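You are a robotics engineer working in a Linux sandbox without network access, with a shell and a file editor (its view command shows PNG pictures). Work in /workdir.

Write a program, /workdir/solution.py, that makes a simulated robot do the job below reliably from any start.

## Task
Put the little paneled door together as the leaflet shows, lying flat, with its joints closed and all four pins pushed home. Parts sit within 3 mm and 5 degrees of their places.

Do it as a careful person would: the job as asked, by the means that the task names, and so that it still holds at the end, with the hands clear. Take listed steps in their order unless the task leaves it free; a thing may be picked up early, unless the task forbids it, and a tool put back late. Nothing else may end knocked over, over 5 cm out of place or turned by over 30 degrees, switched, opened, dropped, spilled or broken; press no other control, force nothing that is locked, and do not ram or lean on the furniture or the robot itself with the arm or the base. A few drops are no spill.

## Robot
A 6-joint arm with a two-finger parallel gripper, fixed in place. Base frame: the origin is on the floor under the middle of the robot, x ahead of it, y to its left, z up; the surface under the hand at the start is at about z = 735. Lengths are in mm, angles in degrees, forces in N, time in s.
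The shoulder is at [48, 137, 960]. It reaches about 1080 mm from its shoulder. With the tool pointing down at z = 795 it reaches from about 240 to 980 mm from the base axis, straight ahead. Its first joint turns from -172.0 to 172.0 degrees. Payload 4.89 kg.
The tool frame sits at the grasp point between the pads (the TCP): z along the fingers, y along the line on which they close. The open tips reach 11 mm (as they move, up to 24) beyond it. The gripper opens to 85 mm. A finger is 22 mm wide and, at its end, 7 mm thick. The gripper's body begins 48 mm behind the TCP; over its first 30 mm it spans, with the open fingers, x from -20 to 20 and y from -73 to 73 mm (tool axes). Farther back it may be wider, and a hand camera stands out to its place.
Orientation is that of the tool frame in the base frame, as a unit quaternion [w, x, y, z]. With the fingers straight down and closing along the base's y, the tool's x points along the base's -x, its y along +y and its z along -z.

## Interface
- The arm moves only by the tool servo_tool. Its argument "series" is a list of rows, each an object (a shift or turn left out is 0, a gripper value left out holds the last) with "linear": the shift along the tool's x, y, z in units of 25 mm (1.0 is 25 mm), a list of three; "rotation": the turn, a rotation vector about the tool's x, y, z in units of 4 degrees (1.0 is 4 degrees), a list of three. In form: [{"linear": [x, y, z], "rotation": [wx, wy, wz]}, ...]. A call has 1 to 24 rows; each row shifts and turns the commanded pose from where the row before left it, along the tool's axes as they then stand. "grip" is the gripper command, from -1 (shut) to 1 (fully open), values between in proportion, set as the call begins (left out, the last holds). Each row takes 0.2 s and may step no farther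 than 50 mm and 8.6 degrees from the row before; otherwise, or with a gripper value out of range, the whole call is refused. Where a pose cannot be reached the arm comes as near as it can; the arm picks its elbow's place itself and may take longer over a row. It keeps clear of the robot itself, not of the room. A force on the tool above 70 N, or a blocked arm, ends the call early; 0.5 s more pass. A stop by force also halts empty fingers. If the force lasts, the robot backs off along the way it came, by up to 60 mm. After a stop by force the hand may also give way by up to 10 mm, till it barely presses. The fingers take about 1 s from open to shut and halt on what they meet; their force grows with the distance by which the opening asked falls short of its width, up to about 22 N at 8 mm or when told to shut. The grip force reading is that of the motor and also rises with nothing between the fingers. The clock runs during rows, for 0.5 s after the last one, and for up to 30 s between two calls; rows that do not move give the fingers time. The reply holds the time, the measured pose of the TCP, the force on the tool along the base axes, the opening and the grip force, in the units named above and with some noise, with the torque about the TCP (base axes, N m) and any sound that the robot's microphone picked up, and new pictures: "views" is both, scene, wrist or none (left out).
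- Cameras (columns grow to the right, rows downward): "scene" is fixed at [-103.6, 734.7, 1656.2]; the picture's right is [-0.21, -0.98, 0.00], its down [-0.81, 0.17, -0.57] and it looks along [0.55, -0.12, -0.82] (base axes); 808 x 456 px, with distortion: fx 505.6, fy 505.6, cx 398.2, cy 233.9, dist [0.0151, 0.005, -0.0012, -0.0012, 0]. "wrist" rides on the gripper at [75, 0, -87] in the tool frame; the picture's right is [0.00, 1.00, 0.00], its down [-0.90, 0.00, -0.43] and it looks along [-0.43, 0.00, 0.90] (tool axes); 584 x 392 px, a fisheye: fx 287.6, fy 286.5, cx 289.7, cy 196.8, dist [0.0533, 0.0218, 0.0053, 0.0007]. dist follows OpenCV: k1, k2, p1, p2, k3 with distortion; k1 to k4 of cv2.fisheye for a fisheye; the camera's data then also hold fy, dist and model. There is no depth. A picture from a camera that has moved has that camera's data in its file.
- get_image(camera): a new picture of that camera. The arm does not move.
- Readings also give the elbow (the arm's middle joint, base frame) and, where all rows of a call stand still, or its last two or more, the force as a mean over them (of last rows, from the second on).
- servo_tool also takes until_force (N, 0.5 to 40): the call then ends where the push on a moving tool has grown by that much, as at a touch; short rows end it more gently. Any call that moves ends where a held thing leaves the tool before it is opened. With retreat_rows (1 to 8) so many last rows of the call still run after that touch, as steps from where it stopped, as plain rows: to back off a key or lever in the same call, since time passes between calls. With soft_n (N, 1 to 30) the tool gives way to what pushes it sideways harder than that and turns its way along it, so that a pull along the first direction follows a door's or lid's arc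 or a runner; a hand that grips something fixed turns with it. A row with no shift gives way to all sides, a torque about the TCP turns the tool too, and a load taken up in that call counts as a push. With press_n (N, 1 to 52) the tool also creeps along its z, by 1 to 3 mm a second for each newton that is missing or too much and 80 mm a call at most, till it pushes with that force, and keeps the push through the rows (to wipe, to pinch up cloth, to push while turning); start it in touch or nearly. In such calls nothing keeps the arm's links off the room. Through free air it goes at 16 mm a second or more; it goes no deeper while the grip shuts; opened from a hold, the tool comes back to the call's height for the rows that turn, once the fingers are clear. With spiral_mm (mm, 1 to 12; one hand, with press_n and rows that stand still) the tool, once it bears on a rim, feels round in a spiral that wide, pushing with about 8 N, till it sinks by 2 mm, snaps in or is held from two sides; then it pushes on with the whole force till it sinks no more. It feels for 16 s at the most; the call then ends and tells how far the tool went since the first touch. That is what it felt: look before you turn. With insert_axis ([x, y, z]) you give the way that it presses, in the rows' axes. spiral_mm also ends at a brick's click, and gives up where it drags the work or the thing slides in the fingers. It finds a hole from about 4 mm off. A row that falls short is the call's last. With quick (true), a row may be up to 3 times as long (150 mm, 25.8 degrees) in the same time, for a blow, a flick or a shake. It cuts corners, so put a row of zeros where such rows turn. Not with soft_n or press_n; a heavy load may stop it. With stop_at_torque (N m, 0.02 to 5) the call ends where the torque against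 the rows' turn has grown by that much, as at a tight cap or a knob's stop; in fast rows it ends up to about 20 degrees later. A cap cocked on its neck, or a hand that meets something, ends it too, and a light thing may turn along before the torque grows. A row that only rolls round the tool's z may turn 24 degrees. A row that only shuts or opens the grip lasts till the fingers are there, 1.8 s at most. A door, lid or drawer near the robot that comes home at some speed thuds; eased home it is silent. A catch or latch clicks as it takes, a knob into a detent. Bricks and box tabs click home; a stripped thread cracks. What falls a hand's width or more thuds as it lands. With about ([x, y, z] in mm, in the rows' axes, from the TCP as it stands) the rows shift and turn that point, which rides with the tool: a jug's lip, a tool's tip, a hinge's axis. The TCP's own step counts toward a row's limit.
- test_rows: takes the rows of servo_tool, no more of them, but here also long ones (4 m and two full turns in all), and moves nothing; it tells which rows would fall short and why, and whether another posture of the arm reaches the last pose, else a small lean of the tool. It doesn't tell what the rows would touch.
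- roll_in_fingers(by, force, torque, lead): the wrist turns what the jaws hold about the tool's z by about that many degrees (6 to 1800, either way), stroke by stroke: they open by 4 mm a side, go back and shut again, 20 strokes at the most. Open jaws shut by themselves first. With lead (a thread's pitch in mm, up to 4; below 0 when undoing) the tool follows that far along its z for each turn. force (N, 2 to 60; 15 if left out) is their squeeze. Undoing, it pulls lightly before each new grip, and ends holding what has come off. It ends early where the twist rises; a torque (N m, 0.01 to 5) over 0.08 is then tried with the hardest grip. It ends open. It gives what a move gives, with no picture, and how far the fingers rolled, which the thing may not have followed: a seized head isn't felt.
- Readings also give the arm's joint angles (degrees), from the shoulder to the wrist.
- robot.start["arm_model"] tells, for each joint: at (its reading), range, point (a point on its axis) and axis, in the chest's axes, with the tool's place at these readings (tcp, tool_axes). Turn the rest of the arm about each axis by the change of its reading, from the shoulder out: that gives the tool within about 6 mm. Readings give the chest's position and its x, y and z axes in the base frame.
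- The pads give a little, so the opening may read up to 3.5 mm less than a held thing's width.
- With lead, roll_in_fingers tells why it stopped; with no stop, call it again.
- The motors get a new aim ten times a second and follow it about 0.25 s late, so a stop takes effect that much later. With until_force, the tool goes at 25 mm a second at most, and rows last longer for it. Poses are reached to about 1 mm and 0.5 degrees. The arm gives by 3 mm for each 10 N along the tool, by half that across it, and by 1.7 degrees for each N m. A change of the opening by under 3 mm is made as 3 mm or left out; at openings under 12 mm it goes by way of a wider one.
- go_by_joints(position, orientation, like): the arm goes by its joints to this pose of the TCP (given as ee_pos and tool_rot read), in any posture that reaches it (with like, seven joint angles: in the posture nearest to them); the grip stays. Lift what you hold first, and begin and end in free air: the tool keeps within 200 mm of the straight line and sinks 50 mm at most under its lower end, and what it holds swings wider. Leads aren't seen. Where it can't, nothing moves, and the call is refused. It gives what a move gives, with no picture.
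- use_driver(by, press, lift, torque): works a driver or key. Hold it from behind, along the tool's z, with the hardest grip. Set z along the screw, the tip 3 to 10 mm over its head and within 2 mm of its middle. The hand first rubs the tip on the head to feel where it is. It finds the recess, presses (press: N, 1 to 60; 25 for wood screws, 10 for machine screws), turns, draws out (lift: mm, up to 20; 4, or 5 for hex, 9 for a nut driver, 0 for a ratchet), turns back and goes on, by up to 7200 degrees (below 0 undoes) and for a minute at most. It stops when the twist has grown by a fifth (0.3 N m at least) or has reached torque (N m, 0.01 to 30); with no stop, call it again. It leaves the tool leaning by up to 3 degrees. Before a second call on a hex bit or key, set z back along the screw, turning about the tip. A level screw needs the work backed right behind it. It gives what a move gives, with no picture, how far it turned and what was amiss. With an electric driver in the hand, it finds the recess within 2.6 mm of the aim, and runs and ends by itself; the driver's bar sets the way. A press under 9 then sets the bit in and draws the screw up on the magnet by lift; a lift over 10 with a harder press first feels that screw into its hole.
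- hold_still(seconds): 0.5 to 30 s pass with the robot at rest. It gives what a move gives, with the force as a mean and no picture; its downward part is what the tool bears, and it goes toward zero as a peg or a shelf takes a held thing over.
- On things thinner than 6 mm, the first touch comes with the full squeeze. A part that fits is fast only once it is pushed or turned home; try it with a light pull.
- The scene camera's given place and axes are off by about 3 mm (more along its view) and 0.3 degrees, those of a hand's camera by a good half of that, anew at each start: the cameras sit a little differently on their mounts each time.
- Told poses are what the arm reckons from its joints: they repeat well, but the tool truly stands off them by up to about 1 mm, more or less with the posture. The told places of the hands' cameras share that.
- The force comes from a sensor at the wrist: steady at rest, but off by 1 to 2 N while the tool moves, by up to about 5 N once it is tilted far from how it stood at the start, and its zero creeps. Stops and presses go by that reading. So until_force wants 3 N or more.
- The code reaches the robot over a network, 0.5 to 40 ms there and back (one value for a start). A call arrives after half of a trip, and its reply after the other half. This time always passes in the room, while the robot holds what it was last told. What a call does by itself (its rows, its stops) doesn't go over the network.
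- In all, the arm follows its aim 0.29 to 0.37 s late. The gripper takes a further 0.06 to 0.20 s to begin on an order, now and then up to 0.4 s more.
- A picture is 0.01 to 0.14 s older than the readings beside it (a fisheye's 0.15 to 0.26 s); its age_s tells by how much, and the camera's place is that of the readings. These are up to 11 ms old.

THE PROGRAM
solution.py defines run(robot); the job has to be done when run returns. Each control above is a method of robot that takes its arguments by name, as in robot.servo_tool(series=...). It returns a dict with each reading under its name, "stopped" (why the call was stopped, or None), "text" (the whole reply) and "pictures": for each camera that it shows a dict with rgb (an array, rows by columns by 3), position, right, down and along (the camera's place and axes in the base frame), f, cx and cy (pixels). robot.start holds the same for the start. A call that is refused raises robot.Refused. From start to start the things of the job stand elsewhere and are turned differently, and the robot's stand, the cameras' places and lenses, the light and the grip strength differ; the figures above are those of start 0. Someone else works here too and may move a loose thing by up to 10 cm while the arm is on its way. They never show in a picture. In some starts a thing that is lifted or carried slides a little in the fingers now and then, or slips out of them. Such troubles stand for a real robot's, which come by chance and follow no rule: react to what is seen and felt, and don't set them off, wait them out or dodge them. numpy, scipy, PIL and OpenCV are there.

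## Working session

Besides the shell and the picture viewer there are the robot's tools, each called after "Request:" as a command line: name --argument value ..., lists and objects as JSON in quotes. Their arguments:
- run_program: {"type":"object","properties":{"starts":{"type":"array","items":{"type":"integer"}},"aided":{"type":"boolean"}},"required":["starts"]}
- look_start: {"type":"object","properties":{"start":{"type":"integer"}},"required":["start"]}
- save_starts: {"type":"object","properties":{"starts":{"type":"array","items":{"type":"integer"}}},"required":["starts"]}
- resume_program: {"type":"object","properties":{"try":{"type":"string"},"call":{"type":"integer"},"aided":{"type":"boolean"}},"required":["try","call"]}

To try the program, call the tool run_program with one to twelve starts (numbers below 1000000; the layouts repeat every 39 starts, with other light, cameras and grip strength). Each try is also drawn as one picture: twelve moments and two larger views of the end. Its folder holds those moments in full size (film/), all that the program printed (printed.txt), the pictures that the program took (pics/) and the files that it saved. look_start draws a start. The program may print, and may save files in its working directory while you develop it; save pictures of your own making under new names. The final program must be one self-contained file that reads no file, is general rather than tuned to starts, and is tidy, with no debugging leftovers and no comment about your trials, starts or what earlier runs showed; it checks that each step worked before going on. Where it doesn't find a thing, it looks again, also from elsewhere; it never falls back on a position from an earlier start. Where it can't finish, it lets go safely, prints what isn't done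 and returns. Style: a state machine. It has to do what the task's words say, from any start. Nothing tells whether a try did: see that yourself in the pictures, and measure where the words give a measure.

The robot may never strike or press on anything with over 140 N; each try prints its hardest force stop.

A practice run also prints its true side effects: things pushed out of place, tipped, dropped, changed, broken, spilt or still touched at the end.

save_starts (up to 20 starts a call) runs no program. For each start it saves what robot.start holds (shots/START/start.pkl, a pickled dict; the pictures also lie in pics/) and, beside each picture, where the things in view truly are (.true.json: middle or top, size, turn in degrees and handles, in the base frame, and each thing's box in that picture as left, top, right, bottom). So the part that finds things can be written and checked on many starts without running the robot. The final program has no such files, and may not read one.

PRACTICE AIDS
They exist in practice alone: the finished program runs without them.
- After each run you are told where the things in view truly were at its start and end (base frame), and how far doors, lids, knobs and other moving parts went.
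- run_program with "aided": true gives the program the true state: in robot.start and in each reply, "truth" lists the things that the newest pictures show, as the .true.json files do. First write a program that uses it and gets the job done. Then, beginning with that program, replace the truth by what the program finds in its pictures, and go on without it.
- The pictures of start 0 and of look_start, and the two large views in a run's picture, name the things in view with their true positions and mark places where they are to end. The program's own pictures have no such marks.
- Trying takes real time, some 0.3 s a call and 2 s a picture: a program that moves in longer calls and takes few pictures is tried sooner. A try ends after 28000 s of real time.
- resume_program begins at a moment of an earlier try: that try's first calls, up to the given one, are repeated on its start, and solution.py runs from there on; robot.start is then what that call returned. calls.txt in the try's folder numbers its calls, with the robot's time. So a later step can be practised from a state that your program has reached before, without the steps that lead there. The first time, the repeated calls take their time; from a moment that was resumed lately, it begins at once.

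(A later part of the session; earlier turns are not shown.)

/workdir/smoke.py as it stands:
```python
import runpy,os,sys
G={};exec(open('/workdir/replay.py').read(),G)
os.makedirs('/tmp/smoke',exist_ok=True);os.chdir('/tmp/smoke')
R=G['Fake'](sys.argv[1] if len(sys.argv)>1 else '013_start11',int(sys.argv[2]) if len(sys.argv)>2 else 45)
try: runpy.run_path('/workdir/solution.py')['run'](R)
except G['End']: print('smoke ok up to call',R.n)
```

```bash
cd /workdir; cat src/70_hands.py; cat src/30_camera.py
```

```text
# ----------------------------------------------------------------------------------------------
# Handling
# ----------------------------------------------------------------------------------------------

TOUCH, SLIDE_FORCE, PLUG_FORCE = 5.0, 11.0, 10.0


def between_pads(held):
    """The pose of a pin in the tool's frame once the pads have brought it into the plane between them."""
    head, axis = held([0, 0, PIN_HEAD]) * [1, 0, 1], unit(held.axes[:, 2] * [1, 0, 1])
    return Pose(head - PIN_HEAD * axis, np.stack([np.cross([0, 1, 0], axis), [0, 1, 0], axis], 1))


class Worker:
    """Looks at, carries and pushes things, and checks each of these as it goes."""

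    def __init__(self, robot):
        self.arm, self.bench = Arm(robot), Bench()
        self.planner = Planner(self.bench, self.arm.kinematics)
        self.grasp = None

    def go(self, *goals, **options):
        if not self.arm.move(*goals, **options):
            raise Setback(f"a move ended early ({self.arm.hindrance})")

    def travel(self, goal):
        """Goes over the things to a raised hand, with a load or else with open fingers."""
        if self.grasp:
            self.go(*self.planner.route(self.arm.aim, goal, self.grasp), pace=25)
            self.check_hold()
        else:
            self.go(*self.planner.route(self.arm.aim, goal), opening=FULL_OPENING)

    def view(self):
        picture = self.arm.picture()
        return View(picture, self.arm.pose, self.arm.opening, self.bench.mount)

    def look(self, hand, *wanted):
        """Brings what is known up to date from a picture there; the wanted things must show in it."""
        self.travel(hand)
        if self.arm.opening < FULL_OPENING - 3:
            self.arm.grip(FULL_OPENING)
        view = self.view()
        gone = self.bench.update([view])
        gone += [thing for thing in wanted if not credible(thing.likeness, thing) and thing not in gone]
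        if gone:
            self.bench.forget(*gone)
            raise Setback(f"the {gone[0].kind.name} is not where it was")
        return view

    def look_at(self, thing, hand=None):
        """Looks at a thing from that hand, or from another if there is none that looks down on it."""
        if hand is None or unit(hand(CAMERA_PLACE) - thing.middle)[2] < 0.65:
            hand = self.planner.vantage(thing.middle, lambda eye: unit(eye)[2] - norm(eye) / 150)
        self.look(hand, thing)

    def examine(self, guess):
        """Fits a guessed thing anew in close pictures from three sides, and takes it up if they bear it out."""
        bench, middle, views, eyes = self.bench, guess.middle, [], []
        for _ in range(3):
            hand = self.planner.vantage(middle, lambda eye: min([1.0] + [norm(unit(eye) - other) for other in eyes])
                                        - norm(eye) / 400)
            self.travel(hand)
            views.append(self.view())
            eyes.append(unit(hand(CAMERA_PLACE) - middle))
        score, thing = bench.fit_pin(middle, views) if guess.kind is PIN else bench.fit_part(guess.kind, guess.pose, views)
        if credible(score, thing):
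            bench.admit(score, thing)

    def check_hold(self):
        if not self.arm.holds(self.grasp.width):
            raise Setback(f"the {self.grasp.thing.kind.name} is not in the fingers")

    def approach(self, hand, opening):
        """Comes down from hovering along the fingers, feeling for the last of the way."""
        if norm(self.arm.aim.p - hand.backed(HOVER).p) > 12 or abs(wrap(self.arm.aim.turn - hand.turn)) > 8:
            self.travel(hand.backed(HOVER))
        self.go(hand.backed(45), opening=opening)
        if not self.arm.move(hand, guard=TOUCH + 2, pace=12):
            self.planner.snags.extend(fingertips(hand, opening))
            raise Setback("the fingers meet something on their way down")

    def withdraw(self):
        self.go(self.arm.aim.backed(HOVER))

    def take(self, grasp):
        """Looks at a thing once more and closes the fingers on it; False if the plan no longer holds."""
        thing = grasp.thing
        self.look_at(thing, grasp.hand.backed(HOVER))
        hand = grasp.hand.carried(grasp.stance, thing.stance)
        if (abs(wrap(hand.turn - grasp.hand.turn)) > 25 or not self.planner.works_at(hand)
                or self.planner.judge(hand, grasp.opening, grasp.width, [thing])[1]):
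            return False
        self.approach(hand, grasp.opening)
        self.arm.grip(0)
        grasp.hand, grasp.stance, grasp.held = hand, thing.stance, hand.inverse() * thing.pose
        if grasp.rough:
            grasp.width = max(self.arm.opening, 7.5)
        elif thing.kind is PIN:
            grasp.held = between_pads(grasp.held)
        self.grasp, thing.slot, thing.socket = grasp, None, None
        if not self.arm.holds(grasp.width):
            self.planner.snags.extend(fingertips(hand, grasp.opening))
            raise Setback(f"the fingers do not get hold of the {thing.kind.name}")
        return True

    def lift(self):
        self.go(self.arm.aim.shifted(CARRY_HEIGHT * UP), pace=15)
        self.check_hold()

    def let_go(self):
        """Opens the fingers and draws them back; the thing is taken to stay as it was held."""
        grasp, self.grasp = self.grasp, None
        thing, pose = grasp.thing, self.arm.pose * grasp.held
        if thing.kind is PIN and pose.tilt > 15:
            thing.pose, thing.freedom = Pose([*pose.p[:2], grasp.target.pose.p[2]], pose.axes), LEANING
        else:
            thing.pose = flat(*pose.p[:2], BENCH_HEIGHT, pose.yaw)
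            thing.freedom = STANDING if thing.kind is PIN else LEVEL
        self.arm.grip(grasp.opening)
        self.withdraw()

    def set_down(self, hand):
        """Lowers the load until the bench bears it."""
        self.travel(hand.shifted(CARRY_HEIGHT * UP))
        self.arm.move(hand.shifted(-2 * UP), guard=TOUCH, pace=8)
        self.check_hold()
        if self.arm.pose.p[2] - hand.p[2] > (25 if self.grasp.thing.freedom is PERCHED else 12):
            raise Setback(f"something is under the {self.grasp.thing.kind.name}")

    def carry(self, grasp, parking):
        """Moves a thing to the grasp's target on the bench; one that may topple or roll has to be found anew."""
        thing = grasp.thing
        if self.take(grasp):
            self.lift()
            self.set_down(grasp.release)
            self.let_go()
            if parking:
                self.planner.parked[thing.kind].append(grasp.target.pose.p)
            if thing.upended:
                self.bench.forget(thing)
            elif thing.freedom is LEANING:
                self.bench.forget(thing)
                self.examine(thing)
            else:
                self.look_at(thing, self.arm.aim)

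    def slide(self, grasp, slot):
        """Slides a part that lies before its slot into it, in the fingers."""
        part, bench = grasp.thing, self.bench
        if not self.take(grasp):
            return
        frame = bench.frame_of(slot)
        across, along = frame.axes[:, 0], frame.axes[:, 1]
        goal = grasp.hand.carried(part.pose, slot.nearest(frame, part, slot.push_length))
        beyond = 0.0 if slot.push_length else bench.overtravel()
        for aside in (0.0, 1.4, -1.4, 2.8, -2.8):
            short = (goal.p - self.arm.pose.p) @ along + 4 * (aside != 0)
            self.arm.move(goal.shifted(aside * across - short * along), guard=SLIDE_FORCE, pace=4)
            self.arm.move(goal.shifted(aside * across + beyond * along), guard=SLIDE_FORCE, pace=6)
            self.check_hold()
            jammed = (goal.p - self.arm.pose.p) @ along > 9
            if not jammed:
                break
        self.let_go()
        self.look_at(part, self.arm.aim)
        if jammed:
            raise Setback(f"the {part.kind.name} does not slide in")

    def push(self, thing, hand, way, distance, opening):
        """Pushes a flat part with the fingertips, from the hand that just touches it."""
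        start = hand.shifted(-8 * way)
        self.approach(start, opening)
        self.arm.move(hand.shifted(distance * way), guard=SLIDE_FORCE, pace=6)
        thing.pose = Pose(thing.pose.p + way * max(0.0, (self.arm.pose.p - hand.p) @ way), thing.pose.axes)
        self.go(self.arm.aim.shifted(-5 * way))
        self.withdraw()
        self.look_at(thing)

    def plug(self, grasp):
        """Puts a pin into the hole at the grasp's target."""
        if not self.take(grasp):
            return
        pin, (owner, index) = grasp.thing, grasp.target.socket
        self.lift()
        self.travel(setting(grasp.held, grasp.release.turn, owner.mouth(index) + 36 * UP))
        sight = self.measure_pin(owner)
        depth = self.probe(owner.mouth(index))
        if depth < 6:
            down = -self.arm.pose.axes[2]
            way = sight if sight @ down > 0.5 else down
            grasp.held.p -= way * depth / (way @ down)
            self.feel_for_hole(owner.mouth(index))
        self.let_go()
        self.bench.seat(pin, (owner, index))
        self.look_at(pin, self.arm.aim)

    def measure_pin(self, owner):
        """Sees in one picture where the held pin's tip and its hole are.

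        Gives the line of sight to the tip, in the tool's frame; along it the picture tells little.
        """
        grasp, view = self.grasp, self.view()
        pin, held = grasp.thing, grasp.held
        pin.pose, pin.freedom = self.arm.pose * held, PINCHED
        refine(pin, [view], self.bench.besides(pin), (10, 8, 6, 4, 3, 3), 2.5)
        seen = self.arm.pose.inverse() * pin.pose
        sight = unit(seen.p - self.arm.pose.local(view.frame.p))
        grasp.held = seen if angle_between(held, seen) > 7 else Pose(seen.p + sight * (sight @ (held.p - seen.p)), held.axes)
        if not self.bench.follow(owner, [view]):
            raise Setback(f"the {owner.kind.name} is not where it was")
        return sight

    def probe(self, spot):
        """Lowers the held pin gently onto a spot of a part's top; gives how deep its tip went in."""
        grasp = self.grasp
        above = setting(grasp.held, grasp.release.turn, spot + 6 * UP)
        if self.arm.aim.p[2] < above.p[2]:
            self.go(self.arm.aim.at_height(above.p[2]))
        self.arm.settle(above)
        room = min(PIN_SHANK + 7.5, fingertip_height(above, grasp.width) - spot[2])
        self.arm.move(self.arm.aim.shifted(-room * UP), guard=PLUG_FORCE, pace=1.5)
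        self.check_hold()
        return spot[2] - self.arm.pose(grasp.held.p)[2]

    def feel_for_hole(self, mouth):
        """Probes before and behind a hole's mouth until the held pin sinks in."""
        for aside in (0.0, 2.2, -2.2, 4.4, -4.4, 6.6, -6.6):
            depth = self.probe(mouth + aside * about_z(self.arm.aim.turn)[:, 0])
            if depth > 5.5:
                return
            if depth > 2.5:
                raise Setback("the pin turns in the fingers")
        raise Setback("the pin does not go into its hole")

    def press(self, pin):
        """Pushes a pin down with the shut fingertips, and feels whether it is home."""
        owner, index = pin.socket
        top = owner.mouth(index) + (PIN_LENGTH - PIN_SHANK) * UP
        hand = self.planner.pressing(top)
        self.travel(hand.backed(HOVER))
        self.arm.grip(0)
        self.go(hand.shifted(22 * UP))
        for force in (18.0, 28.0, 40.0):
            self.arm.move(hand.shifted(-(4 + 0.3 * force) * UP), guard=force, pace=4)
            proud = self.arm.pose.p[2] - hand.p[2]
            self.go(self.arm.aim.shifted((8 + 0.3 * force) * UP))
            if proud < 2.0:
                break
        self.go(hand.shifted(22 * UP), hand.backed(HOVER))
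        if proud < -3.5:
            self.bench.forget(pin)
            raise Setback("a pin is not in its hole")
        pin.pose.p[2] = top[2] - PIN_LENGTH + proud * (proud > 3.5)
        pin.slot = pin.socket if proud < 3.5 else None

    def put_back(self):
        """Puts a lifted part back where it lay flat, and anything else on free mat."""
        grasp, hand = self.grasp, self.grasp.hand
        if grasp.thing.freedom is not LEVEL:
            grasp.blockers = []
            spots = [spot for spot in self.planner.parking(grasp.thing) if not spot.socket]
            if self.planner.aim(grasp, spots, self.bench.things) is not None:
                hand = grasp.release
        self.go(self.arm.aim.at_height(max(self.arm.aim.p[2], grasp.hand.p[2] + CARRY_HEIGHT)))
        self.set_down(hand)

    def come_clear(self):
        """After a setback: puts down what is still held, lets go, and raises the hand."""
        grasp = self.grasp
        if grasp:
            if self.arm.holds(grasp.width) and self.arm.pose.p[2] > grasp.hand.p[2] + 3:
                    self.put_back()
            self.grasp = None
            self.bench.forget(grasp.thing)
            self.arm.grip(grasp.opening)
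        low = BENCH_HEIGHT + 110 - self.arm.aim.p[2]
        if low > 0:
            self.arm.move(self.arm.aim.backed(low / np.cos(np.radians(min(abs(self.arm.aim.lean), 45)))))


# ----------------------------------------------------------------------------------------------
# Pictures
# ----------------------------------------------------------------------------------------------

MAT_COLOUR = np.array([150.0, 170.0, 140.0], np.float32)


def ramp(values, low, high):
    return np.clip((values - low) / (high - low), 0.0, 1.0)


def gripper_solids(opening):
    """Convex pieces that cover what the wrist camera sees of the gripper."""
    half, tip = opening / 2, tip_reach(opening)
    finger = [box(11, (half, half + 7.5), (tip - 38, tip)),
              box(9, (half + 3, half + 13.5), (tip - 45, tip - 3)),
              box(14, (half, half + 28), (tip - 58, tip - 40)),
              np.vstack([box(18, (half - 2, half + 31), (tip - 60, tip - 50)), box(20, (8, 52), (-80, -70))])]
    return [box(30, 47, (-90, -60))] + finger + [piece * [1, -1, 1] for piece in finger]


def mat_colour(rgb):
    """The colour of the green mat in a picture, which sets its white balance and exposure."""
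    colours = cv2.resize(rgb, None, fx=0.2, fy=0.2, interpolation=cv2.INTER_AREA).reshape(-1, 3)
    colours = colours[(colours.min(1) > 40) & (colours[:, 0] < 245)]
    red, green, blue = colours.T
    greenness = green / np.sqrt(red * blue)
    score = greenness - 0.15 * (greenness < 1.08) - 0.6 * abs(np.log(red / blue))
    tint = unit(np.median(colours[score >= np.percentile(score, 94)], 0))
    return np.percentile(colours[norm(unit(colours) - tint) < 0.04], 65, axis=0)


def unclipped(rgb):
    """Restores the red of over-exposed wood from its green and blue."""
    red, green, blue = cv2.split(rgb)
    return cv2.merge([red + ramp(red, 244, 252) * np.maximum(1.8 * green - 0.8 * blue - red, 0), green, blue])


class View:
    """A picture with its camera, split into layers that tell the materials apart."""

    def __init__(self, picture, tool=None, opening=None, mount=None):
        axes = np.array([picture[name] for name in ("right", "down", "along")], float).T
        self.told = Pose(picture["position"], Rotation.from_matrix(axes).as_matrix())
        self.focal = np.array([picture["f"], picture["fy"]], float)
        self.centre = np.array([picture["cx"], picture["cy"]], float)
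        self.distortion = np.array(picture["dist"], float)
        self.fisheye = picture["model"] == "fisheye"
        self.tool, self.opening = tool, opening
        rgb = np.asarray(picture["rgb"], np.float32)
        self.layers = self.split(unclipped(rgb) * (MAT_COLOUR / mat_colour(rgb)).astype(np.float32))
        self.correct(mount)

    def correct(self, mount):
        """Applies the camera's place on its mount, if that is known; slack is the error left, in mm."""
        self.frame, self.slack = (self.told, 3.0) if mount is None else (self.told.nudged(mount), 0.6)
        self.clear = np.pad(np.ones(np.subtract(self.layers["warm"].shape, 6), np.float32), 3)
        if self.tool is not None:
            for solid in gripper_solids(self.opening):
                self.paint(self.clear, self.tool(solid), 0.0, rim=7 if mount is None else 3)

    @staticmethod
    def split(rgb):
        """The first five layers are for edges; the others run from 0 to 1."""
        red, green, blue = cv2.split(cv2.GaussianBlur(rgb, (0, 0), 0.7))
        warm = red - green + 0.3 * (red - blue)
        light = 0.6 * red + 0.4 * green
        dim = red - 1.8 * green
        saturation = (red - blue) / (red + 1)
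        hue = (green - blue) / (np.maximum(red - blue, 0) + 8)
        wood = ramp(warm, -5, 30) * ramp(light, 110, 170)
        pale = ramp(light, 150, 205) * ramp(saturation, 0.38, 0.26)
        return {
            "warm": warm, "light": light, "dim": dim, "black": -light, "blue": blue,
            "dark": ramp(light, 175, 115),
            "wood": wood, "pale": pale, "any wood": np.maximum(wood, pale),
            "white": ramp(light, 165, 230) * ramp(saturation, 0.30, 0.17),
            "walnut": ramp(dim, -125, -90) * ramp(red - green, 2, 14) * ramp(hue, 0.62, 0.45),
            "brass": ramp(blue / (green + 1), 0.58, 0.42) * ramp(green, 80, 110),
            "mat": ramp((green - np.maximum(red, blue)) / (green + 1), 0.02, 0.07),
            "foreign": np.maximum(ramp(warm, 25, 45), ramp(light, 60, 40)),
        }

    def looks_down_on(self, point):
        """Whether the camera is near and steep enough to show the details of a level face there."""
        sight = self.frame.p - point
        return sight @ sight < 620 * sight[2] and sight[2] > 0.45 * norm(sight)

    def project(self, points):
        x, y, z = np.moveaxis(self.frame.local(points), -1, 0)
        k = self.distortion
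        if self.fisheye:
            radius = np.hypot(x, y) + 1e-9
            angle = np.minimum(np.arctan2(radius, z), 1.6)
            scale = angle * np.polyval([k[3], k[2], k[1], k[0], 1.0], angle ** 2) / radius
            a, b = x * scale, y * scale
        else:
            a, b = x / np.maximum(z, 1.0), y / np.maximum(z, 1.0)
            r2 = np.minimum(a * a + b * b, 2.0)
            scale = np.polyval([k[4], k[1], k[0], 1.0], r2)
            a, b = (a * scale + 2 * k[2] * a * b + k[3] * (r2 + 2 * a * a),
                    b * scale + 2 * k[3] * a * b + k[2] * (r2 + 2 * b * b))
        return np.stack([a, b], -1) * self.focal + self.centre

    def outline(self, solid, pitch):
        """Points along the silhouette of a convex solid, each with the direction of its edge.

        They run so that the solid lies to the right of the direction in the picture.
        """
        local = self.frame.local(solid)
        plane = local[:, :2] / np.maximum(local[:, 2:], 5.0)
        corners = solid[cv2.convexHull(plane.astype(np.float32), returnPoints=False)[:, 0]]
        edges = np.roll(corners, -1, 0) - corners
        counts = np.maximum(np.rint(norm(edges) / pitch).astype(int), 1)
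        edge = np.repeat(np.arange(len(edges)), counts)
        along = (np.arange(len(edge)) - (np.cumsum(counts) - counts)[edge] + 0.5) / counts[edge]
        return corners[edge] + along[:, None] * edges[edge], unit(edges)[edge]

    def paint(self, canvas, solid, value, rim=0):
        """Fills a convex solid's silhouette, grown by rim pixels."""
        if self.frame.local(solid)[:, 2].max() < 5:
            return
        points, _ = self.outline(solid, 2.0)
        polygon = [np.rint(16 * self.project(points)).astype(np.int32)]
        cv2.fillPoly(canvas, polygon, value, shift=4)
        if rim:
            cv2.polylines(canvas, polygon, True, value, thickness=2 * rim, shift=4)

    @staticmethod
    def read(image, pixels):
        """An image's values at the pixels; zero outside it."""
        count = pixels.size // 2
        rows = np.zeros((count // 512 + 1, 512, 2), np.float32)
        rows.reshape(-1, 2)[:count] = pixels.reshape(-1, 2)
        return cv2.remap(image, rows, None, cv2.INTER_LINEAR).ravel()[:count].reshape(pixels.shape[:-1])

    def sample(self, layer, points):
        """A layer's values at points of the room, and which of them the gripper leaves in view."""
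        pixels = self.project(points)
        return self.read(self.layers[layer], pixels), self.read(self.clear, pixels) > 0.99

    def edges(self, layer, points, ways, span):
        """Looks within span pixels across an outline for the steepest fall of a layer.

        Gives the outward normals in the picture, the offsets of the falls along them, their
        strengths, and which of the points are in view.
        """
        pixels = self.project(points)
        tangents = unit(self.project(points + 0.3 * ways) - pixels)
        normals = np.stack([tangents[:, 1], -tangents[:, 0]], 1)
        steps = np.arange(-span - 1.5, span + 1.6, 0.5)
        across = pixels[:, None] + steps[:, None] * normals[:, None]
        profile = sum(self.read(self.layers[layer], across + shift * tangents[:, None]) for shift in (-1, 0, 1)) / 3
        fall = profile[:, :-4] - profile[:, 4:]
        peaks = (fall[:, 1:-1] >= fall[:, :-2]) & (fall[:, 1:-1] > fall[:, 2:])
        best = np.argmax(peaks * fall[:, 1:-1] * (1 - 0.4 * (steps[3:-3] / span) ** 2), 1)
        row = np.arange(len(best))
        before, peak, after = (fall[row, best + i] for i in range(3))
        offsets = steps[3:-3][best] + 0.25 * (after - before) / np.maximum(2 * peak - before - after, 1e-3)
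        seen = self.read(self.clear, across[:, [1, len(steps) // 2, -2]]).min(1) > 0.99
        return normals, offsets, peak * peaks[row, best], seen

    def gradient(self, points, normals):
        """How many pixels the points move along the normals for each mm along the room's axes."""
        moved = self.project(points[:, None] + 0.1 * np.eye(3)) - self.project(points)[:, None]
        return np.einsum("nij,nj->ni", moved, normals) / 0.1
```

```bash
cd /workdir; cat build.sh devtail.py replay.py h6.py h2.py; ls runs/039_start61; ls runs/039_start61/pics | head -20; ls runs/039_start61/pics | wc -l
```

```text
#!/bin/bash
# ./build.sh -> final solution.py ; ./build.sh dev -> with recorder and trace
cd /workdir; cat src/*.py > solution.py; [ "$1" = dev ] && cat devtail.py >> solution.py; python3 -m py_compile solution.py


# ---- DEV ONLY ----
import pickle as _pickle, time as _time, traceback as _tb
_NAMES={'hinge stile':(HINGE_STILE,0),'knob stile':(KNOB_STILE,0),'drilled end rail':(END_RAIL,-90),'double-grooved rail':(MIDDLE_RAIL,-90),'raised panel':(PANEL,-90),'walnut pin':(PIN,0),'pin holder':(HOLDER,0)}
class _Rec:
    def __init__(s,robot):
        s.r=robot;s.start=robot.start;s.Refused=robot.Refused;s.n=0;s.truth=[];s.t=0;s.snapfile='snaps.pkl'
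        s.f=open('replies.pkl','wb');_pickle.dump(s.strip(robot.start),s.f)
    @staticmethod
    def strip(rep):
        rep=dict(rep);rep['pictures']={k:{a:b for a,b in v.items() if a!='rgb'} for k,v in (rep.get('pictures') or {}).items()};return rep
    def __getattr__(s,name):
        def call(**kw):
            s.n+=1;rep=getattr(s.r,name)(**kw);_pickle.dump((name,kw,s.strip(rep)),s.f);s.f.flush()
            if rep.get('pictures'): s.truth=rep.get('truth') or []
            s.t=rep.get('time_s',s.t);return rep
        return call
def _trace(J,R,out):
    B,W=J.bench,J.worker
    def log(*a): print(f'{R.n:3d} {R.t:4.0f}s',*a,file=out,flush=True)
    J.log=log
    def desc(t):
        if B.home is None: return t.kind.name
        p=B.home.local(t.pose.p);s=f'{t.kind.name}({p[0]:.1f},{p[1]:.1f}'+(f',z{p[2]:.1f},t{t.pose.tilt:.0f})' if t.kind is PIN else f',{wrap(t.pose.yaw-B.home.yaw):.1f}d'+(f',PERCHED z{p[2]:.0f} t{t.pose.tilt:.0f})' if t.freedom is PERCHED else ')'))
        s+=f' L{t.likeness:.2f}' if t.likeness is not None else ' L-'
        c=[(norm(np.array(x['centre'][:2])-t.pose.p[:2]),x) for x in R.truth if _NAMES.get(x['name'],(0,))[0] is t.kind and 'yaw' in x]
        if c and min(c,key=lambda q:q[0])[0]<120:
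            x=min(c,key=lambda q:q[0])[1];e=(t.pose.p-np.array(x['centre']))@B.home.axes
            s+=f' err[{e[0]:.1f},{e[1]:.1f}'+(f',z{t.pose.p[2]-x["foot_top_z"][0]:.1f}]' if t.kind is PIN else f',{wrap(t.pose.yaw-x["yaw"]-_NAMES[x["name"]][1],t.kind.symmetry):.1f}d]')
        return s+(' SET' if t.slot else '')
    J.desc=desc
    def wrapf(o,name,pre=None,post=None):
        f=getattr(o,name)
        def g(*a,**k):
            if pre: pre(*a,**k)
            r=f(*a,**k)
            if post: post(r,*a,**k)
            return r
        setattr(o,name,g)
    gd=lambda g:f'{desc(g.thing)} turn{wrap(g.hand.turn-B.home.yaw):.0f} lean{g.hand.lean} op{g.opening} cost{g.cost:.0f}'
    for n in ('carry','slide','plug'):
        wrapf(W,n,lambda g,*a,n=n:log(n.upper(),gd(g),'-> (%.0f,%.0f)'%tuple(B.home.local(g.target.pose.p)[:2])))
    wrapf(W,'push',lambda t,h,way,d,op:log('PUSH',desc(t),f'lean{h.lean} d{d:.1f} op{op}'))
    wrapf(W,'press',lambda p:log('PRESS',desc(p)))
    wrapf(W,'examine',lambda p:(log('EXAMINE',desc(p)),setattr(W,'known',list(B.things))),lambda r,p:log('  examined',*[desc(t) for t in B.things if t not in W.known]))
    wrapf(W,'look',None,lambda r,h,*w:log('  look',*map(desc,w)))
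    wrapf(B,'update',None,lambda r,*a:r and log('  GONE',*map(desc,r)))
    def loaded(r,owner):
        g=W.grasp;h0=W.h0;d=h0.inverse()*J.arm.pose.inverse()*g.thing.pose
        t=[x for x in R.truth if x['name']=='walnut pin' and norm(np.array(x['centre'])-g.thing.middle)<40]
        log(f'  load L1.0>1.0 step',np.round(d.p,1),np.round(rotation_vector(d.axes),1),'true',[(x['foot_top_z'][0]-round((J.arm.pose*h0).p[2]),x.get('tilt'),np.round((J.arm.pose*h0).local(x['centre'])[:2],1)) for x in t])
    wrapf(W,'measure_pin',lambda o:setattr(W,'h0',W.grasp.held),loaded)
    def moved(r,*goals,**k):
        if k.get('guard') or not r:
            A=J.arm;log('    move',('ok' if r else 'STOP '+str(A.reply['stopped'])[:40]),'miss',np.round((A.pose.p-goals[-1].p)@(B.home.axes if B.home else np.eye(3)),1),'F',np.round(A.force@(B.home.axes if B.home else np.eye(3)),0),f'op{A.opening:.1f}')
    wrapf(J.arm,'move',None,moved)
    wrapf(J.arm,'grip',None,lambda r,o:o==0 and log(f'    grip {J.arm.opening:.1f} {J.arm.reply["gripper_force"]:.0f}N'))
    snaps=open(getattr(R,'snapfile','snaps.pkl'),'wb')
    def snap(r):
        if B.leaflet is None: return
        ts=B.things;sl=[HINGE_SLOT]+SLOTS
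        _pickle.dump((R.n,B.mount,J.arm.pads.p[1],[(t.kind.name,t.pose.p,t.pose.axes,t.freedom,sl.index(t.slot) if t.slot in sl else bool(t.slot) and 99 or None,(ts.index(t.socket[0]),t.socket[1]) if t.socket and t.socket[0] in ts else None) for t in ts],
            (B.home.p,B.home.axes),(B.leaflet.pose.p,B.leaflet.pose.axes),W.grasp and W.grasp.thing in ts and (ts.index(W.grasp.thing),W.grasp.held.p,W.grasp.held.axes)),snaps);snaps.flush()
    wrapf(W,'view',None,snap)
    def surveyed(r):
        log('SURVEY mount',np.round(B.mount,2),'pads',np.round(J.arm.pads.p[1],2))
        for t in B.things: log('     ',desc(t),f'g{t.groove_evidence:.1f}' if t.kind is END_RAIL else '')
    wrapf(J,'survey',None,surveyed);J.handlers[State.SURVEY]=J.survey
    wrapf(W,'come_clear',lambda *a:log('SETBACK',_tb.format_exc().strip().split('\n')[-1].replace('<run_path>.Setback: ',''),'@',[l.strip().split(' in ')[-1] for l in _tb.format_exc().split('\n') if 'File' in l and not l.endswith(' in g')][-4:]))
def run(robot):
    R=_Rec(robot);J=Job(R)
    _trace(J,R,open('trace.txt','w'));t0=_time.process_time()
    J.run();J.log('END cpu %.0f'%(_time.process_time()-t0))
"""replay a recorded dev run offline: J=replay('012_start1',stop=call, own=False)"""
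exec(open('/workdir/dev.py').read())
import io
exec(open('/workdir/devtail.py').read())
class End(BaseException): pass
def records(run):
    f=open(f'/workdir/runs/{run}/replies.pkl','rb');out=[]
    while True:
        try: out.append(pickle.load(f))
        except EOFError: return out
@functools.lru_cache(None)
def picfiles(run):
    rec=records(run);out={}
    for cam in ('wrist','scene'):
        ns=[n for n in range(1,len(rec)) if cam in rec[n][2]['pictures']]
        fs=sorted(glob.glob(f'/workdir/runs/{run}/pics/*_{cam}.png'),key=lambda f:int(f.split('/')[-1].split('_')[0]))[-len(ns):] if ns else []
        out.update({(n,cam):f for n,f in zip(ns,fs)})
    return out
def picture(run,n,rep,cam='wrist'):
    p=dict(rep['pictures'][cam]);p['rgb']=cv2.imread(picfiles(run)[n,cam])[...,::-1].copy();return p
class Fake:
    Refused=KeyError
    def __init__(s,run,stop):
        s.run=run;s.rec=records(run);s.start=s.rec[0];s.n=0;s.stop=stop;s.truth=[];s.t=0;s.snapfile=f'/workdir/runs/{run}/snaps.pkl' if stop>=10**9 else '/dev/null'
    def __getattr__(s,name):
        def call(**kw):
            if s.n+1>=len(s.rec) or s.n>=s.stop: raise End
            s.n+=1;nm,k,rep=s.rec[s.n]
            if nm!=name or k.get('views')!=kw.get('views'): print('DIVERGED at',s.n);raise End
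            rep=dict(rep);rep['pictures']={c:picture(s.run,s.n,rep,c) for c in rep['pictures']}
            if rep['pictures']: s.truth=rep.get('truth') or []
            s.t=rep.get('time_s',0);return rep
        return call
def replay(run,stop=10**9,out=None):
    R=Fake(run,stop);J=Job(R);_trace(J,R,out or io.StringIO());J.views={}
    f=J.worker.view
    def view():
        V=f();V.rgb=J.arm.reply['pictures']['wrist']['rgb'];J.views[R.n]=V
        for k in sorted(J.views)[:-16]: del J.views[k]
        return V
    J.worker.view=view
    try: J.run()
    except End: pass
    return J
def view_of(run,n,mount,rec=None,pad=0):
    rep=(rec or records(run))[n][2];w,x,y,z=rep['tool_rot']
    V=View(p:=picture(run,n,rep),Pose(rep['ee_pos'],Rotation.from_quat([x,y,z,w]).as_matrix())*Pose([0,pad,0]),rep['opening'],mount);V.rgb=p['rgb'];V.truth=rep.get('truth');return V

def snaps(run):
    f=open(f'/workdir/runs/{run}/snaps.pkl','rb');out={}
    while True:
        try: s=pickle.load(f);out[s[0]]=s
        except EOFError: return out
def restore(run,n,rec=None,sn=None):
    """bench as it was just before the picture of call n, and that view"""
    _,mount,pad,ts,home,leaf,held=(sn or snaps(run))[n];B=Bench();K={k.name:k for k in [*STOCK,*UPENDED.values()]};sl=[HINGE_SLOT]+SLOTS
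    fr={tuple(f):f for f in (LEVEL,STANDING,SOCKETED,UPRIGHT,LEANING,PERCHED)}
    B.things=[Thing(K[t[0]],Pose(t[1],t[2]),fr.get(tuple(t[3]),t[3])) for t in ts]
    for th,t in zip(B.things,ts):
        th.socket=t[5] and (B.things[t[5][0]],t[5][1]);th.slot=None if t[4] is None else th.socket if t[4]==99 else sl[t[4]]
    B.mount=mount;B.home=Pose(*home);B.leaflet=Thing(LEAFLET,Pose(*leaf));B.chart=Chart(B.home,(-450,450),(-390,230),2.0)
    V=view_of(run,n,mount,rec,pad);B.held=None
    if held: B.held=B.things[held[0]];B.held.pose=V.tool*Pose(held[1],held[2])
    return B,V
def grid(ims,cols=2,sc=.8):
    ims=[cv2.resize(i,None,fx=sc,fy=sc,interpolation=cv2.INTER_AREA) for i in ims];ims+=[0*ims[0]]*(-len(ims)%cols)
    cv2.imwrite('/workdir/v/a.png',np.vstack([np.hstack(ims[i:i+cols]) for i in range(0,len(ims),cols)]))
exec(open('replay.py').read())
o=io.StringIO();replay(sys.argv[1],int(sys.argv[2]),o);print(o.getvalue())
exec(open('replay.py').read())
run=sys.argv[1];rec=records(run);sn=snaps(run);ims=[]
for n in map(int,sys.argv[3:]):
    B,V=restore(run,n,rec,sn);t=B.one(eval(sys.argv[2]));o=B.besides(t)
    print(n,'outline',round(outline_score(t,[V],o),2),np.round(mark_scores(t,[V],o),2).tolist(),mat_colour(V.rgb.astype(np.float32)));ims.append(overlay(V,B.things))
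grid(ims,2,.6)
calls.txt
film
film.png
pics
printed.txt
solution.py
000_scene.json
000_scene.png
000_wrist.json
000_wrist.png
001_scene.json
001_scene.png
003_wrist.json
003_wrist.png
006_wrist.json
006_wrist.png
008_wrist.json
008_wrist.png
011_wrist.json
011_wrist.png
013_wrist.json
013_wrist.png
016_wrist.json
016_wrist.png
018_wrist.json
018_wrist.png
230
```

```bash
cd /workdir; export OMP_NUM_THREADS=1 OPENBLAS_NUM_THREADS=1; ./build.sh dev && python3 smoke.py 035_start113 30 | tail -3; cat src/60_planner.py
```

```text
smoke ok up to call 30


# ----------------------------------------------------------------------------------------------
# Planning
# ----------------------------------------------------------------------------------------------

CARRY_HEIGHT = 56.0
HOVER = 90.0
TIPPING_ANGLE = 42.0
LEANS = (0, 8, -8, 16, -16, 24, -24, 32, -32)
WIDTHS = {END_RAIL: 40, MIDDLE_RAIL: 40, HINGE_STILE: 40, PANEL: 60, KNOB_STILE: 22, HOLDER: 76, PIN: 14}
WIDTHS.update(dict.fromkeys(UPENDED.values(), THICKNESS))


@functools.lru_cache(maxsize=None)
def hand_spheres(opening, width):
    """Centres and radii of spheres that cover the hand, and the room that it closes through."""
    half, tip = opening / 2, tip_reach(opening)
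    finger = np.vstack([lattice(11, (width / 2, half + 7.5), (tip - 38, tip), 5.6),
                        lattice(8, (half + 12.5, half + 12.5), (tip - 42, tip - 3), 5.6)])
    finger = np.vstack([np.c_[finger, np.zeros(len(finger))], [0, half + 15, tip - 52, 15], [0, half + 8, -55, 22]])
    body = [[0, 0, z, 43] for z in (-95, -140, -190)] + [[78, 0, -93, 25], [-48, 0, -95, 30]]
    spheres = np.vstack([finger, finger * [1, -1, 1, 1], body])
    return spheres[:, :3], spheres[:, 3]


def pinch(point, yaw, lean, width, floor):
    """The hand that has a point between its pads, with their lowest corner at the height floor."""
    sine, cosine, room = np.sin(np.radians(lean)), np.cos(np.radians(lean)), point[2] - floor
    from_side = min(11.0, 0.5 * room / (abs(sine) + 1e-9))
    from_tip = (room - from_side * abs(sine)) / cosine
    return Hand(point, yaw, lean).placing([np.sign(sine) * (11 - from_side), 0, tip_reach(width) - from_tip], point)


def setting(held, yaw, point, tilt=0.0):
    """The hand that sets a thing, held at that pose in the tool's frame, on a point: upright unless tilted."""
    x, _, z = held.axes[:, 2]
    return Hand(point, yaw, wrap(np.degrees(np.arctan2(-x, -z)) + tilt)).placing(held.p, point)


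def fingertips(hand, opening):
    return hand([[0, side * opening / 2, tip_reach(opening)] for side in (-1, 1)])


def fingertip_height(hand, opening):
    return hand([[x, 0, tip_reach(opening)] for x in (-11, 11)])[:, 2].min()


class Target:
    """A pose to put a thing at; for a pin, socket is the hole that is there."""

    def __init__(self, pose, cost=0.0, socket=None):
        self.pose, self.cost, self.socket = pose, cost, socket

    @classmethod
    def hole(cls, owner, index):
        return cls(Pose(owner.mouth(index) - PIN_SHANK * UP, owner.pose.axes), socket=(owner, index))


class Grasp:
    """A way to take a thing.

    held is the thing's pose in the tool's frame, release the hand that puts it down at the
    target, and blockers are the things that must be moved first.  In a rough grasp the thing
    may turn as the fingers close.
    """

    def __init__(self, thing, hand, width, spare, cost, rough=False):
        self.thing, self.hand, self.width, self.rough = thing, hand, width, rough
        self.opening, self.cost = min(width + spare, FULL_OPENING), cost + (20 - spare) / 2
        self.stance, self.held = thing.stance, hand.inverse() * thing.pose
        self.release = self.target = None
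        self.blockers = []

    def releases(self, target):
        """The hands that bring the thing to a target.

        They lean an upended part until it falls on its back, and let a pin go early if the fingers are in the way.
        """
        pose = target.pose
        if self.thing.kind is not PIN:
            hand = setting(self.held, self.hand.turn + pose.yaw - self.stance.yaw, pose.p)
            if self.thing.upended:
                edge, cant = [0, THICKNESS / 2, 0], -TIPPING_ANGLE * np.cos(np.radians(hand.turn - pose.yaw))
                hand = Hand(hand.p, hand.turn, hand.lean, cant).placing(self.held(edge), pose(edge))
            return [hand]
        if self.rough:
            return [self.hand.carried(self.stance, flat(*pose([0, 0, PIN_HEAD]), pose.yaw))] * bool(pose.tilt > 15)
        surface = pose.p[2] + PIN_SHANK if target.socket else BENCH_HEIGHT
        ways = [(0, -pose.tilt), (180, pose.tilt)] if pose.tilt > 15 else [(turn, 0) for turn in range(0, 360, 30)]
        hands = [setting(self.held, pose.yaw + turn, pose.p, tilt) for turn, tilt in ways]
        early = [max(0.0, surface + 1.5 - fingertip_height(hand, self.width)) for hand in hands]
        return [hand.shifted(by * UP) for hand, by in zip(hands, early) if by < PIN_SHANK - 8 and abs(hand.lean) < 66]


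class Planner:
    """Chooses grasps, places and routes that the arm reaches without touching anything.

    So that nothing is tried over and over, it shuns the snags, where fingertips have failed, and
    the spots at which a kind of thing has been parked before.
    """

    def __init__(self, bench, kinematics):
        self.bench, self.kinematics = bench, kinematics
        self.snags, self.parked = [], collections.defaultdict(list)

    def gaps(self, hands, opening, width=None, ignoring=(), load=None):
        """The least gap of the hands, and of the points of a load, to each thing near them.

        The key None stands for the bench and for other people's things.
        """
        centres, radii = hand_spheres(round(opening), round(opening if width is None else width))
        if load is not None:
            centres, radii = np.vstack([centres, load]), np.r_[radii, np.zeros(len(load))]
        points = np.vstack([np.vstack([hand(centres), self.kinematics.wrist_points(hand)]) for hand in hands])
        radii = np.tile(np.r_[radii, 58, 58, 58], len(hands))
        lows = points[:, 2] - radii
        gaps = {None: min(lows[radii > 0].min() - BENCH_HEIGHT - 8, self.bench.clutter_gap(points, radii))}
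        for thing in self.bench.obstacles(*ignoring):
            near = (lows < thing.bulk[:, 2].max() + 25) & (norm(points - thing.middle) - radii < norm(thing.kind.size) + 25)
            if near.any():
                gaps[thing] = (thing.distance(points[near]) - radii[near]).min() - self.margin(thing)
        return gaps

    @staticmethod
    def margin(thing):
        return {PIN: 3.0, LEAFLET: 8.0}.get(thing.kind, 1.0)

    def works_at(self, hand):
        """Whether the arm reaches a hand, and the ways to it from above."""
        return all(map(self.kinematics.reaches, (hand, hand.backed(HOVER), hand.shifted(CARRY_HEIGHT * UP))))

    def strain(self, hand):
        stretch, roll = self.kinematics.solve(hand)
        return 0.2 * abs(hand.lean) + 0.02 * abs(roll) + 100 * max(0.0, stretch - 0.96)

    def judge(self, hand, opening, width, ignoring):
        """The cost of working at a hand, and what is in the way there."""
        approach = [hand.backed(back) for back in (0, 14, 35, HOVER)] + [hand.shifted(CARRY_HEIGHT * UP)]
        gaps = self.gaps(approach, opening, width, ignoring)
        cost = self.strain(hand) + sum(np.clip(7 - gap, 0, 7) ** 2 / 6 for gap in gaps.values())
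        cost += sum(20 * ramp(norm(fingertips(hand, opening) - snag).min(), 28, 5) for snag in self.snags)
        return cost, [thing for thing, gap in gaps.items() if gap < 0]

    @staticmethod
    def holds(thing):
        """The ways to hold a thing, wherever it is."""
        kind, pose, width, stance = thing.kind, thing.pose, WIDTHS[thing.kind], thing.stance
        if kind is PIN and pose.tilt > 15:
            floors = {max(BENCH_HEIGHT + 2, round(thing.middle[2] - sink)) for sink in (8, 4.5)}
            ways = [(pose([0, 0, PIN_HEAD + 1]), turn, lean, floor, floor - min(floors))
                    for turn in ((0, 180) if thing.freedom is LEANING else range(0, 360, 30))
                    for lean in range(-64, 65, 8) for floor in floors]
        elif kind is PIN:
            ways = [(thing.middle, turn, lean, pose.p[2] + PIN_SHANK + 1.8 - sink * abs(lean), 0.5 * sink * abs(lean))
                    for turn in range(0, 360, 15) for lean in LEANS for sink in {0, 0.2 * (abs(lean) > 10)}]
        elif kind is KNOB_STILE:
            knob, slant = pose([0, 0, 36]), stance.local(stance.p + pose.axes[:, 2])
            ways = [(knob, turn, lean, knob[2] - 10 + 10 * norm(slant[:2]), 60 * abs(slant @ about_z(turn)[:, 1]))
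                    for turn in range(0, 360, 15) for lean in LEANS]
        else:
            middle, floor = (33, 26) if thing.upended else (THICKNESS / 2, 3)
            beside_knob = 25 * (kind.part is KNOB_STILE)
            ways = [(pose([x, 0, middle]), turn, lean, pose([x, 0, floor])[2], 0.25 * abs(x))
                    for x in (0, 10, -10, 20, -20, 30, -30) for turn in (0, 180) for lean in LEANS if abs(x) >= beside_knob]
        return [Grasp(thing, pinch(point, stance.yaw + turn, lean, width, floor), width, spare, cost)
                for point, turn, lean, floor, cost in ways for spare in (20, 10)]

    def rough_holds(self, pin):
        """Ways to take a fallen pin that cannot be taken squarely: from beside the door, or from far off."""
        grasps, ways = [], [(aside, 0) for aside in (0, 4, -4, 7.5, -7.5)] + [(0, lean) for lean in (16, 32, -32)]
        for turn, (aside, lean) in itertools.product(range(0, 360, 15), ways):
            frame = flat(*pin.middle, self.bench.home.yaw + turn) * flat(aside, 0)
            x, y, _ = frame.local(pin.bulk).T
            low, high = y[abs(x) < 13].min(), y[abs(x) < 13].max()
            hand = pinch(frame([0, (low + high) / 2, 0]), frame.yaw, lean, high - low, max(BENCH_HEIGHT + 2, frame.p[2] - 5))
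            grasps.append(Grasp(pin, hand, high - low, 8, 130 + abs(aside), rough=True))
        return grasps

    def grasps(self, thing, fixed=()):
        """The grasps within reach that only loose parts may be in the way of, best first."""
        movable, riders = set(self.bench.loose()) - set(fixed), self.bench.riders(thing)
        grasps = []
        for grasp in self.holds(thing) + (self.rough_holds(thing) if thing.freedom is LEANING else []):
            if self.works_at(grasp.hand):
                cost, in_way = self.judge(grasp.hand, grasp.opening, grasp.width, [thing] + riders)
                grasp.blockers = riders + in_way
                grasp.cost += cost + 60 * len(grasp.blockers)
                if movable.issuperset(grasp.blockers):
                    grasps.append(grasp)
        return sorted(grasps, key=lambda grasp: grasp.cost)

    def transfer(self, thing, targets, fixed=()):
        """The best grasp that also puts the thing at one of the targets, or None."""
        best, least = None, np.inf
        for grasp in self.grasps(thing, fixed) if targets else ():
            if grasp.cost + min(target.cost for target in targets) >= least:
                break
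            cost = self.aim(grasp, targets, fixed, least - grasp.cost)
            if cost is not None:
                best, least = grasp, grasp.cost + cost
        return best

    def aim(self, grasp, targets, fixed, limit=np.inf):
        """Gives a grasp its best target and release; returns their cost, or None if none is under the limit."""
        movable, best = set(self.bench.loose()) - set(fixed), None
        options = [(target.cost + self.strain(release), release, target) for target in targets
                   for release in grasp.releases(target) if self.kinematics.reaches(release)]
        for least, release, target in sorted(options, key=lambda option: option[0])[:12]:
            if least < limit and self.works_at(release):
                cost, in_way = self.judge(release, grasp.opening, grasp.width, [grasp.thing] + grasp.blockers)
                cost += target.cost + 60 * len(in_way)
                if movable.issuperset(in_way) and cost < limit:
                    best, limit = (release, target, grasp.blockers + in_way), cost
        if best is None:
            return None
        grasp.release, grasp.target, grasp.blockers = best
        return limit

    def free_room(self, things, slots=()):
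        """A chart of how far each spot is from the things, the slots' lanes and the mat's edge."""
        bench, chart = self.bench, self.bench.chart
        free = np.ones(chart.points.shape[:2], np.uint8)
        outlines = [thing.pose(solid.points) for thing in things for solid in thing.kind.solids]
        for outline in outlines + [bench.home(slot.lane.points) for slot in slots]:
            cv2.fillConvexPoly(free, cv2.convexHull(np.rint(chart.cells(outline)).astype(np.int32)), 0)
        return np.minimum(chart.distances(free), bench.room)

    def spots(self, thing, footprint, yaws, near, slots=SLOTS):
        """Level targets for a footprint on free mat beside the slots' lanes, if possible within near of the base."""
        chart, room = self.bench.chart, self.free_room(self.bench.obstacles(thing), slots)
        spots = chart.points[room > thing.kind.size[1] + 6][::23]
        spots = spots[chart.frame.local(spots)[:, 1] < 0]
        way = 0.01 * norm(spots - thing.pose.p) + 0.5 * np.clip(norm(spots[:, :2] - self.kinematics.base[:2]) - near, 0, None)
        way += sum(25 * ramp(norm(spots - spot), 110, 20) for spot in self.parked[thing.kind])
        targets = []
        for yaw in yaws:
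            gap = View.read(room, chart.cells(spots[:, None] + footprint @ about_z(yaw).T)).min(1, initial=40.0)
            cost = np.clip(30 - gap, 0, None) ** 2 / 15 + way
            targets += [Target(flat(*spots[i], yaw), cost[i]) for i in np.argsort(cost)[:12:4] if gap[i] > 6]
        return targets

    def parking(self, thing):
        """Targets out of the way: for a pin the holder's holes, or else free mat.

        An end rail is laid across the arm, so that the wrist can take it from either end, and an
        upended part gets room to be tipped over.
        """
        bench = self.bench
        if thing.kind is PIN:
            holes = [Target.hole(holder, index) for holder in bench.all(HOLDER) for index in range(len(HOLDER.holes))]
            return [hole for hole in holes if not bench.pin_in(hole.socket)] + [
                Target(spot.pose, spot.cost + 25) for spot in self.spots(thing, ring(0, 0, 0, 20), [0], 760)]
        length, width, _ = thing.kind.size
        if thing.upended:
            return self.spots(thing, face(length, (-15, 55), 0), np.arange(0, 360, 15), 800, slots=())
        footprint = np.vstack([face(length, width, 0), face(10, width + 16 * (thing.kind is not KNOB_STILE), 0)])
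        yaws = [yaw for yaw in bench.home.yaw + np.arange(0, 360, 15) if thing.kind is not END_RAIL
                or abs(wrap(yaw - self.kinematics.bearing(bench.home.p), 180)) > 40]
        return self.spots(thing, footprint, yaws, 840)

    def layings(self, pin):
        """Targets at which a fallen pin lies so that it can be stood up from there."""
        targets, parking = [], self.parking(pin)
        footprint = np.vstack([ring(20, 0, 0, 24), face((20, 60), 15, 0)])
        spots = self.spots(pin, footprint, self.kinematics.bearing(pin.pose.p) + np.arange(120, 241, 20), 800)
        for spot in sorted(spots, key=lambda spot: spot.cost):
            pose = spot.pose * Pose([0, 0, 7], rotation([0, 90, 0]))
            grasp = len(targets) < 5 and self.transfer(Thing(PIN, pose, LEANING), parking, self.bench.things)
            if grasp:
                targets.append(Target(pose, spot.cost + grasp.cost))
        return targets

    def shove(self, thing, way, distance, opening):
        """The hand whose fingertips just touch a flat part in order to push it, and what is in the way."""
        tips = hand_spheres(round(opening), round(opening))
        tips = tips[0][tips[1] == 0]
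        best = (np.inf, None, [])
        for turn, lean in itertools.product((0, 180), LEANS):
            hand = pinch(thing.middle, heading(way) + turn, lean, opening, BENCH_HEIGHT + 3)
            backs = np.arange(thing.kind.size[0] + 40, 0, -0.25)
            touching = thing.distance(hand(tips)[None, hand(tips)[:, 2] < BENCH_HEIGHT + 45] - backs[:, None, None] * way)
            hand = hand.shifted(-backs[np.argmax(touching.min(1) < 0)] * way)
            stops = [hand.shifted(along * way) for along in np.linspace(-8, distance, 4)]
            if all(map(self.works_at, stops)):
                costs, in_way = zip(*(self.judge(stop, opening, opening, [thing]) for stop in stops))
                in_way = list(dict.fromkeys(sum(in_way, [])))
                if set(self.bench.loose()).issuperset(in_way):
                    best = min(best, (max(costs) + 60 * len(in_way), hand, in_way), key=lambda option: option[0])
        return best[1:]

    def pressing(self, point):
        """The hand whose shut fingertips just touch a point from above."""
        hands = [Hand(point, self.bench.home.yaw + turn, lean).placing([10 * np.sign(lean), 0, tip_reach(0)], point)
                 for turn in range(0, 360, 30) for lean in LEANS]
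        judged = [(self.judge(hand.shifted(6 * UP), 0, 0, []), hand) for hand in hands if self.works_at(hand)]
        free = [(cost, hand) for (cost, in_way), hand in judged if not in_way]
        if not free:
            raise Setback("a pin cannot be reached")
        return min(free, key=lambda option: option[0])[1]

    def route(self, start, goal, grasp=None):
        """Waypoints from one raised hand to another that keep clear of the leaflet, with a grasp's load or none."""
        frame, height, goal = self.bench.chart.frame, max(start.p[2], goal.p[2]), self.kinematics.unwound(goal)
        hand = (grasp.width, None, [grasp.thing], grasp.held(grasp.thing.kind.bulk)) if grasp else (FULL_OPENING,)

        def drawn_in(stop, sideways):
            x, y, _ = frame.local(stop.p)
            p = frame([np.clip(x, -sideways, sideways), min(y, -150), 0])
            return Hand([p[0], p[1], height], stop.turn, stop.lean)

        def pulled(stop, distance, share):
            p = stop.p + distance * unit((self.kinematics.base - stop.p) * [1, 1, 0])
            return Hand([p[0], p[1], height], start.turn + share * (goal.turn - start.turn),
                        start.lean + share * (goal.lean - start.lean))

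        def gap(stops):
            stops = [start] + [self.kinematics.unwound(stop) for stop in stops]
            hands = [between for a, b in zip(stops, stops[1:]) for between in line(a, b, 25)]
            if not all(map(self.kinematics.reaches, hands[:-1])):
                return -np.inf
            return min(self.gaps(hands, *hand).values())

        routes = self.detours(start, goal, grasp) if grasp else []
        routes += [[goal], [start.at_height(height), goal.at_height(height), goal],
                   [drawn_in(start, 400), goal], [drawn_in(goal, 400), goal],
                   [drawn_in(start, 400), drawn_in(goal, 400), goal],
                   [drawn_in(start, 400), drawn_in(start, 0), drawn_in(goal, 0), drawn_in(goal, 400), goal]]
        routes += [[pulled(start, distance, share), pulled(goal, distance, 1 - share), goal]
                   for distance in (90, 180, 280) for share in (0.05, 0.3)]
        enough = min(6.0, *self.gaps([start, goal], *hand).values()) - 0.5
        return next((stops for stops in routes if gap(stops) >= enough), None) or max(routes, key=gap)

    def detours(self, start, goal, grasp, count=1500):
        """The routes by two stops that keep a load the most over free mat, and above all off standing pins."""
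        kind, chart, others = grasp.thing.kind, self.bench.chart, self.bench.obstacles(grasp.thing)
        pins = [thing for thing in others if thing.freedom is STANDING and kind is not PIN]
        carried = start * grasp.held
        footprint = (ring(*carried.p, 18, 8) if kind is PIN else carried(face(*kind.size[:2], 0, 20))) - start.p
        ends = np.array([[*hand.p[:2], hand.turn, hand.lean] for hand in (start, goal)])
        random = np.random.default_rng(0)
        shares = np.sort(random.uniform(-0.4, 1.4, (count, 2, 2)).clip(0, 1), 1).repeat(2, 2)
        stops = np.tile(ends[[0, 0, 0, 1]], (count, 1, 1))
        stops[:, 1:3] += shares * (ends[1] - ends[0])
        stops[:, 1:3, :2] += random.normal(0, 1, (count, 2, 2)) * random.uniform(0, 130, (count, 1, 1))
        legs = np.diff(stops, axis=1)
        passed = stops[:, :3, None] + np.linspace(0.05, 0.95, 10)[:, None] * legs[:, :, None]
        spots = ((passed[..., 0] + 1j * passed[..., 1])[..., None]
                 + np.exp(1j * np.radians(passed[..., 2:3] - start.turn)) * (footprint[:, 0] + 1j * footprint[:, 1]))
        cells = chart.cells(np.stack([spots.real, spots.imag, 0 * spots.real], -1))
        free, from_pins = (View.read(self.free_room(things), cells) for things in (others, pins))
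        risk = 0.08 + ramp(free.min(-1), 14, 2) + 2 * (free < 2).mean(-1) + 3 * ramp(from_pins.min(-1), 20, 8)
        cost = (np.maximum(norm(legs[..., :2]) / 25, norm(legs[..., 2:]) / 7) * risk.mean(-1)).sum(1)
        height = max(start.p[2], goal.p[2])
        return [[Hand([x, y, height], turn, lean) for x, y, turn, lean in stops[i, 1:3]] + [goal]
                for i in np.argsort(cost)[:12]]

    def vantage(self, point, merit):
        """The hand for a close picture of a point whose camera has the greatest merit(eye)."""
        hands = [Hand(point, yaw, lean).backed(distance) for yaw in range(0, 360, 20)
                 for lean in (-20, 0, 20, 35) for distance in (125, 170, 240)]
        hands = [hand for hand in hands if self.kinematics.reaches(hand)]
        hands.sort(key=lambda hand: 0.01 * self.strain(hand) - merit(hand(CAMERA_PLACE) - point))
        things = [thing for thing in self.bench.obstacles() if thing.distance(point) > 8]
        for hand in hands:
            if (min(self.gaps([hand], FULL_OPENING).values()) > 12
                    and all(thing.entry(hand(CAMERA_PLACE), point[None])[0] > 1 for thing in things)):
                return hand
        raise NoVantage("there is no place to look from")
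```

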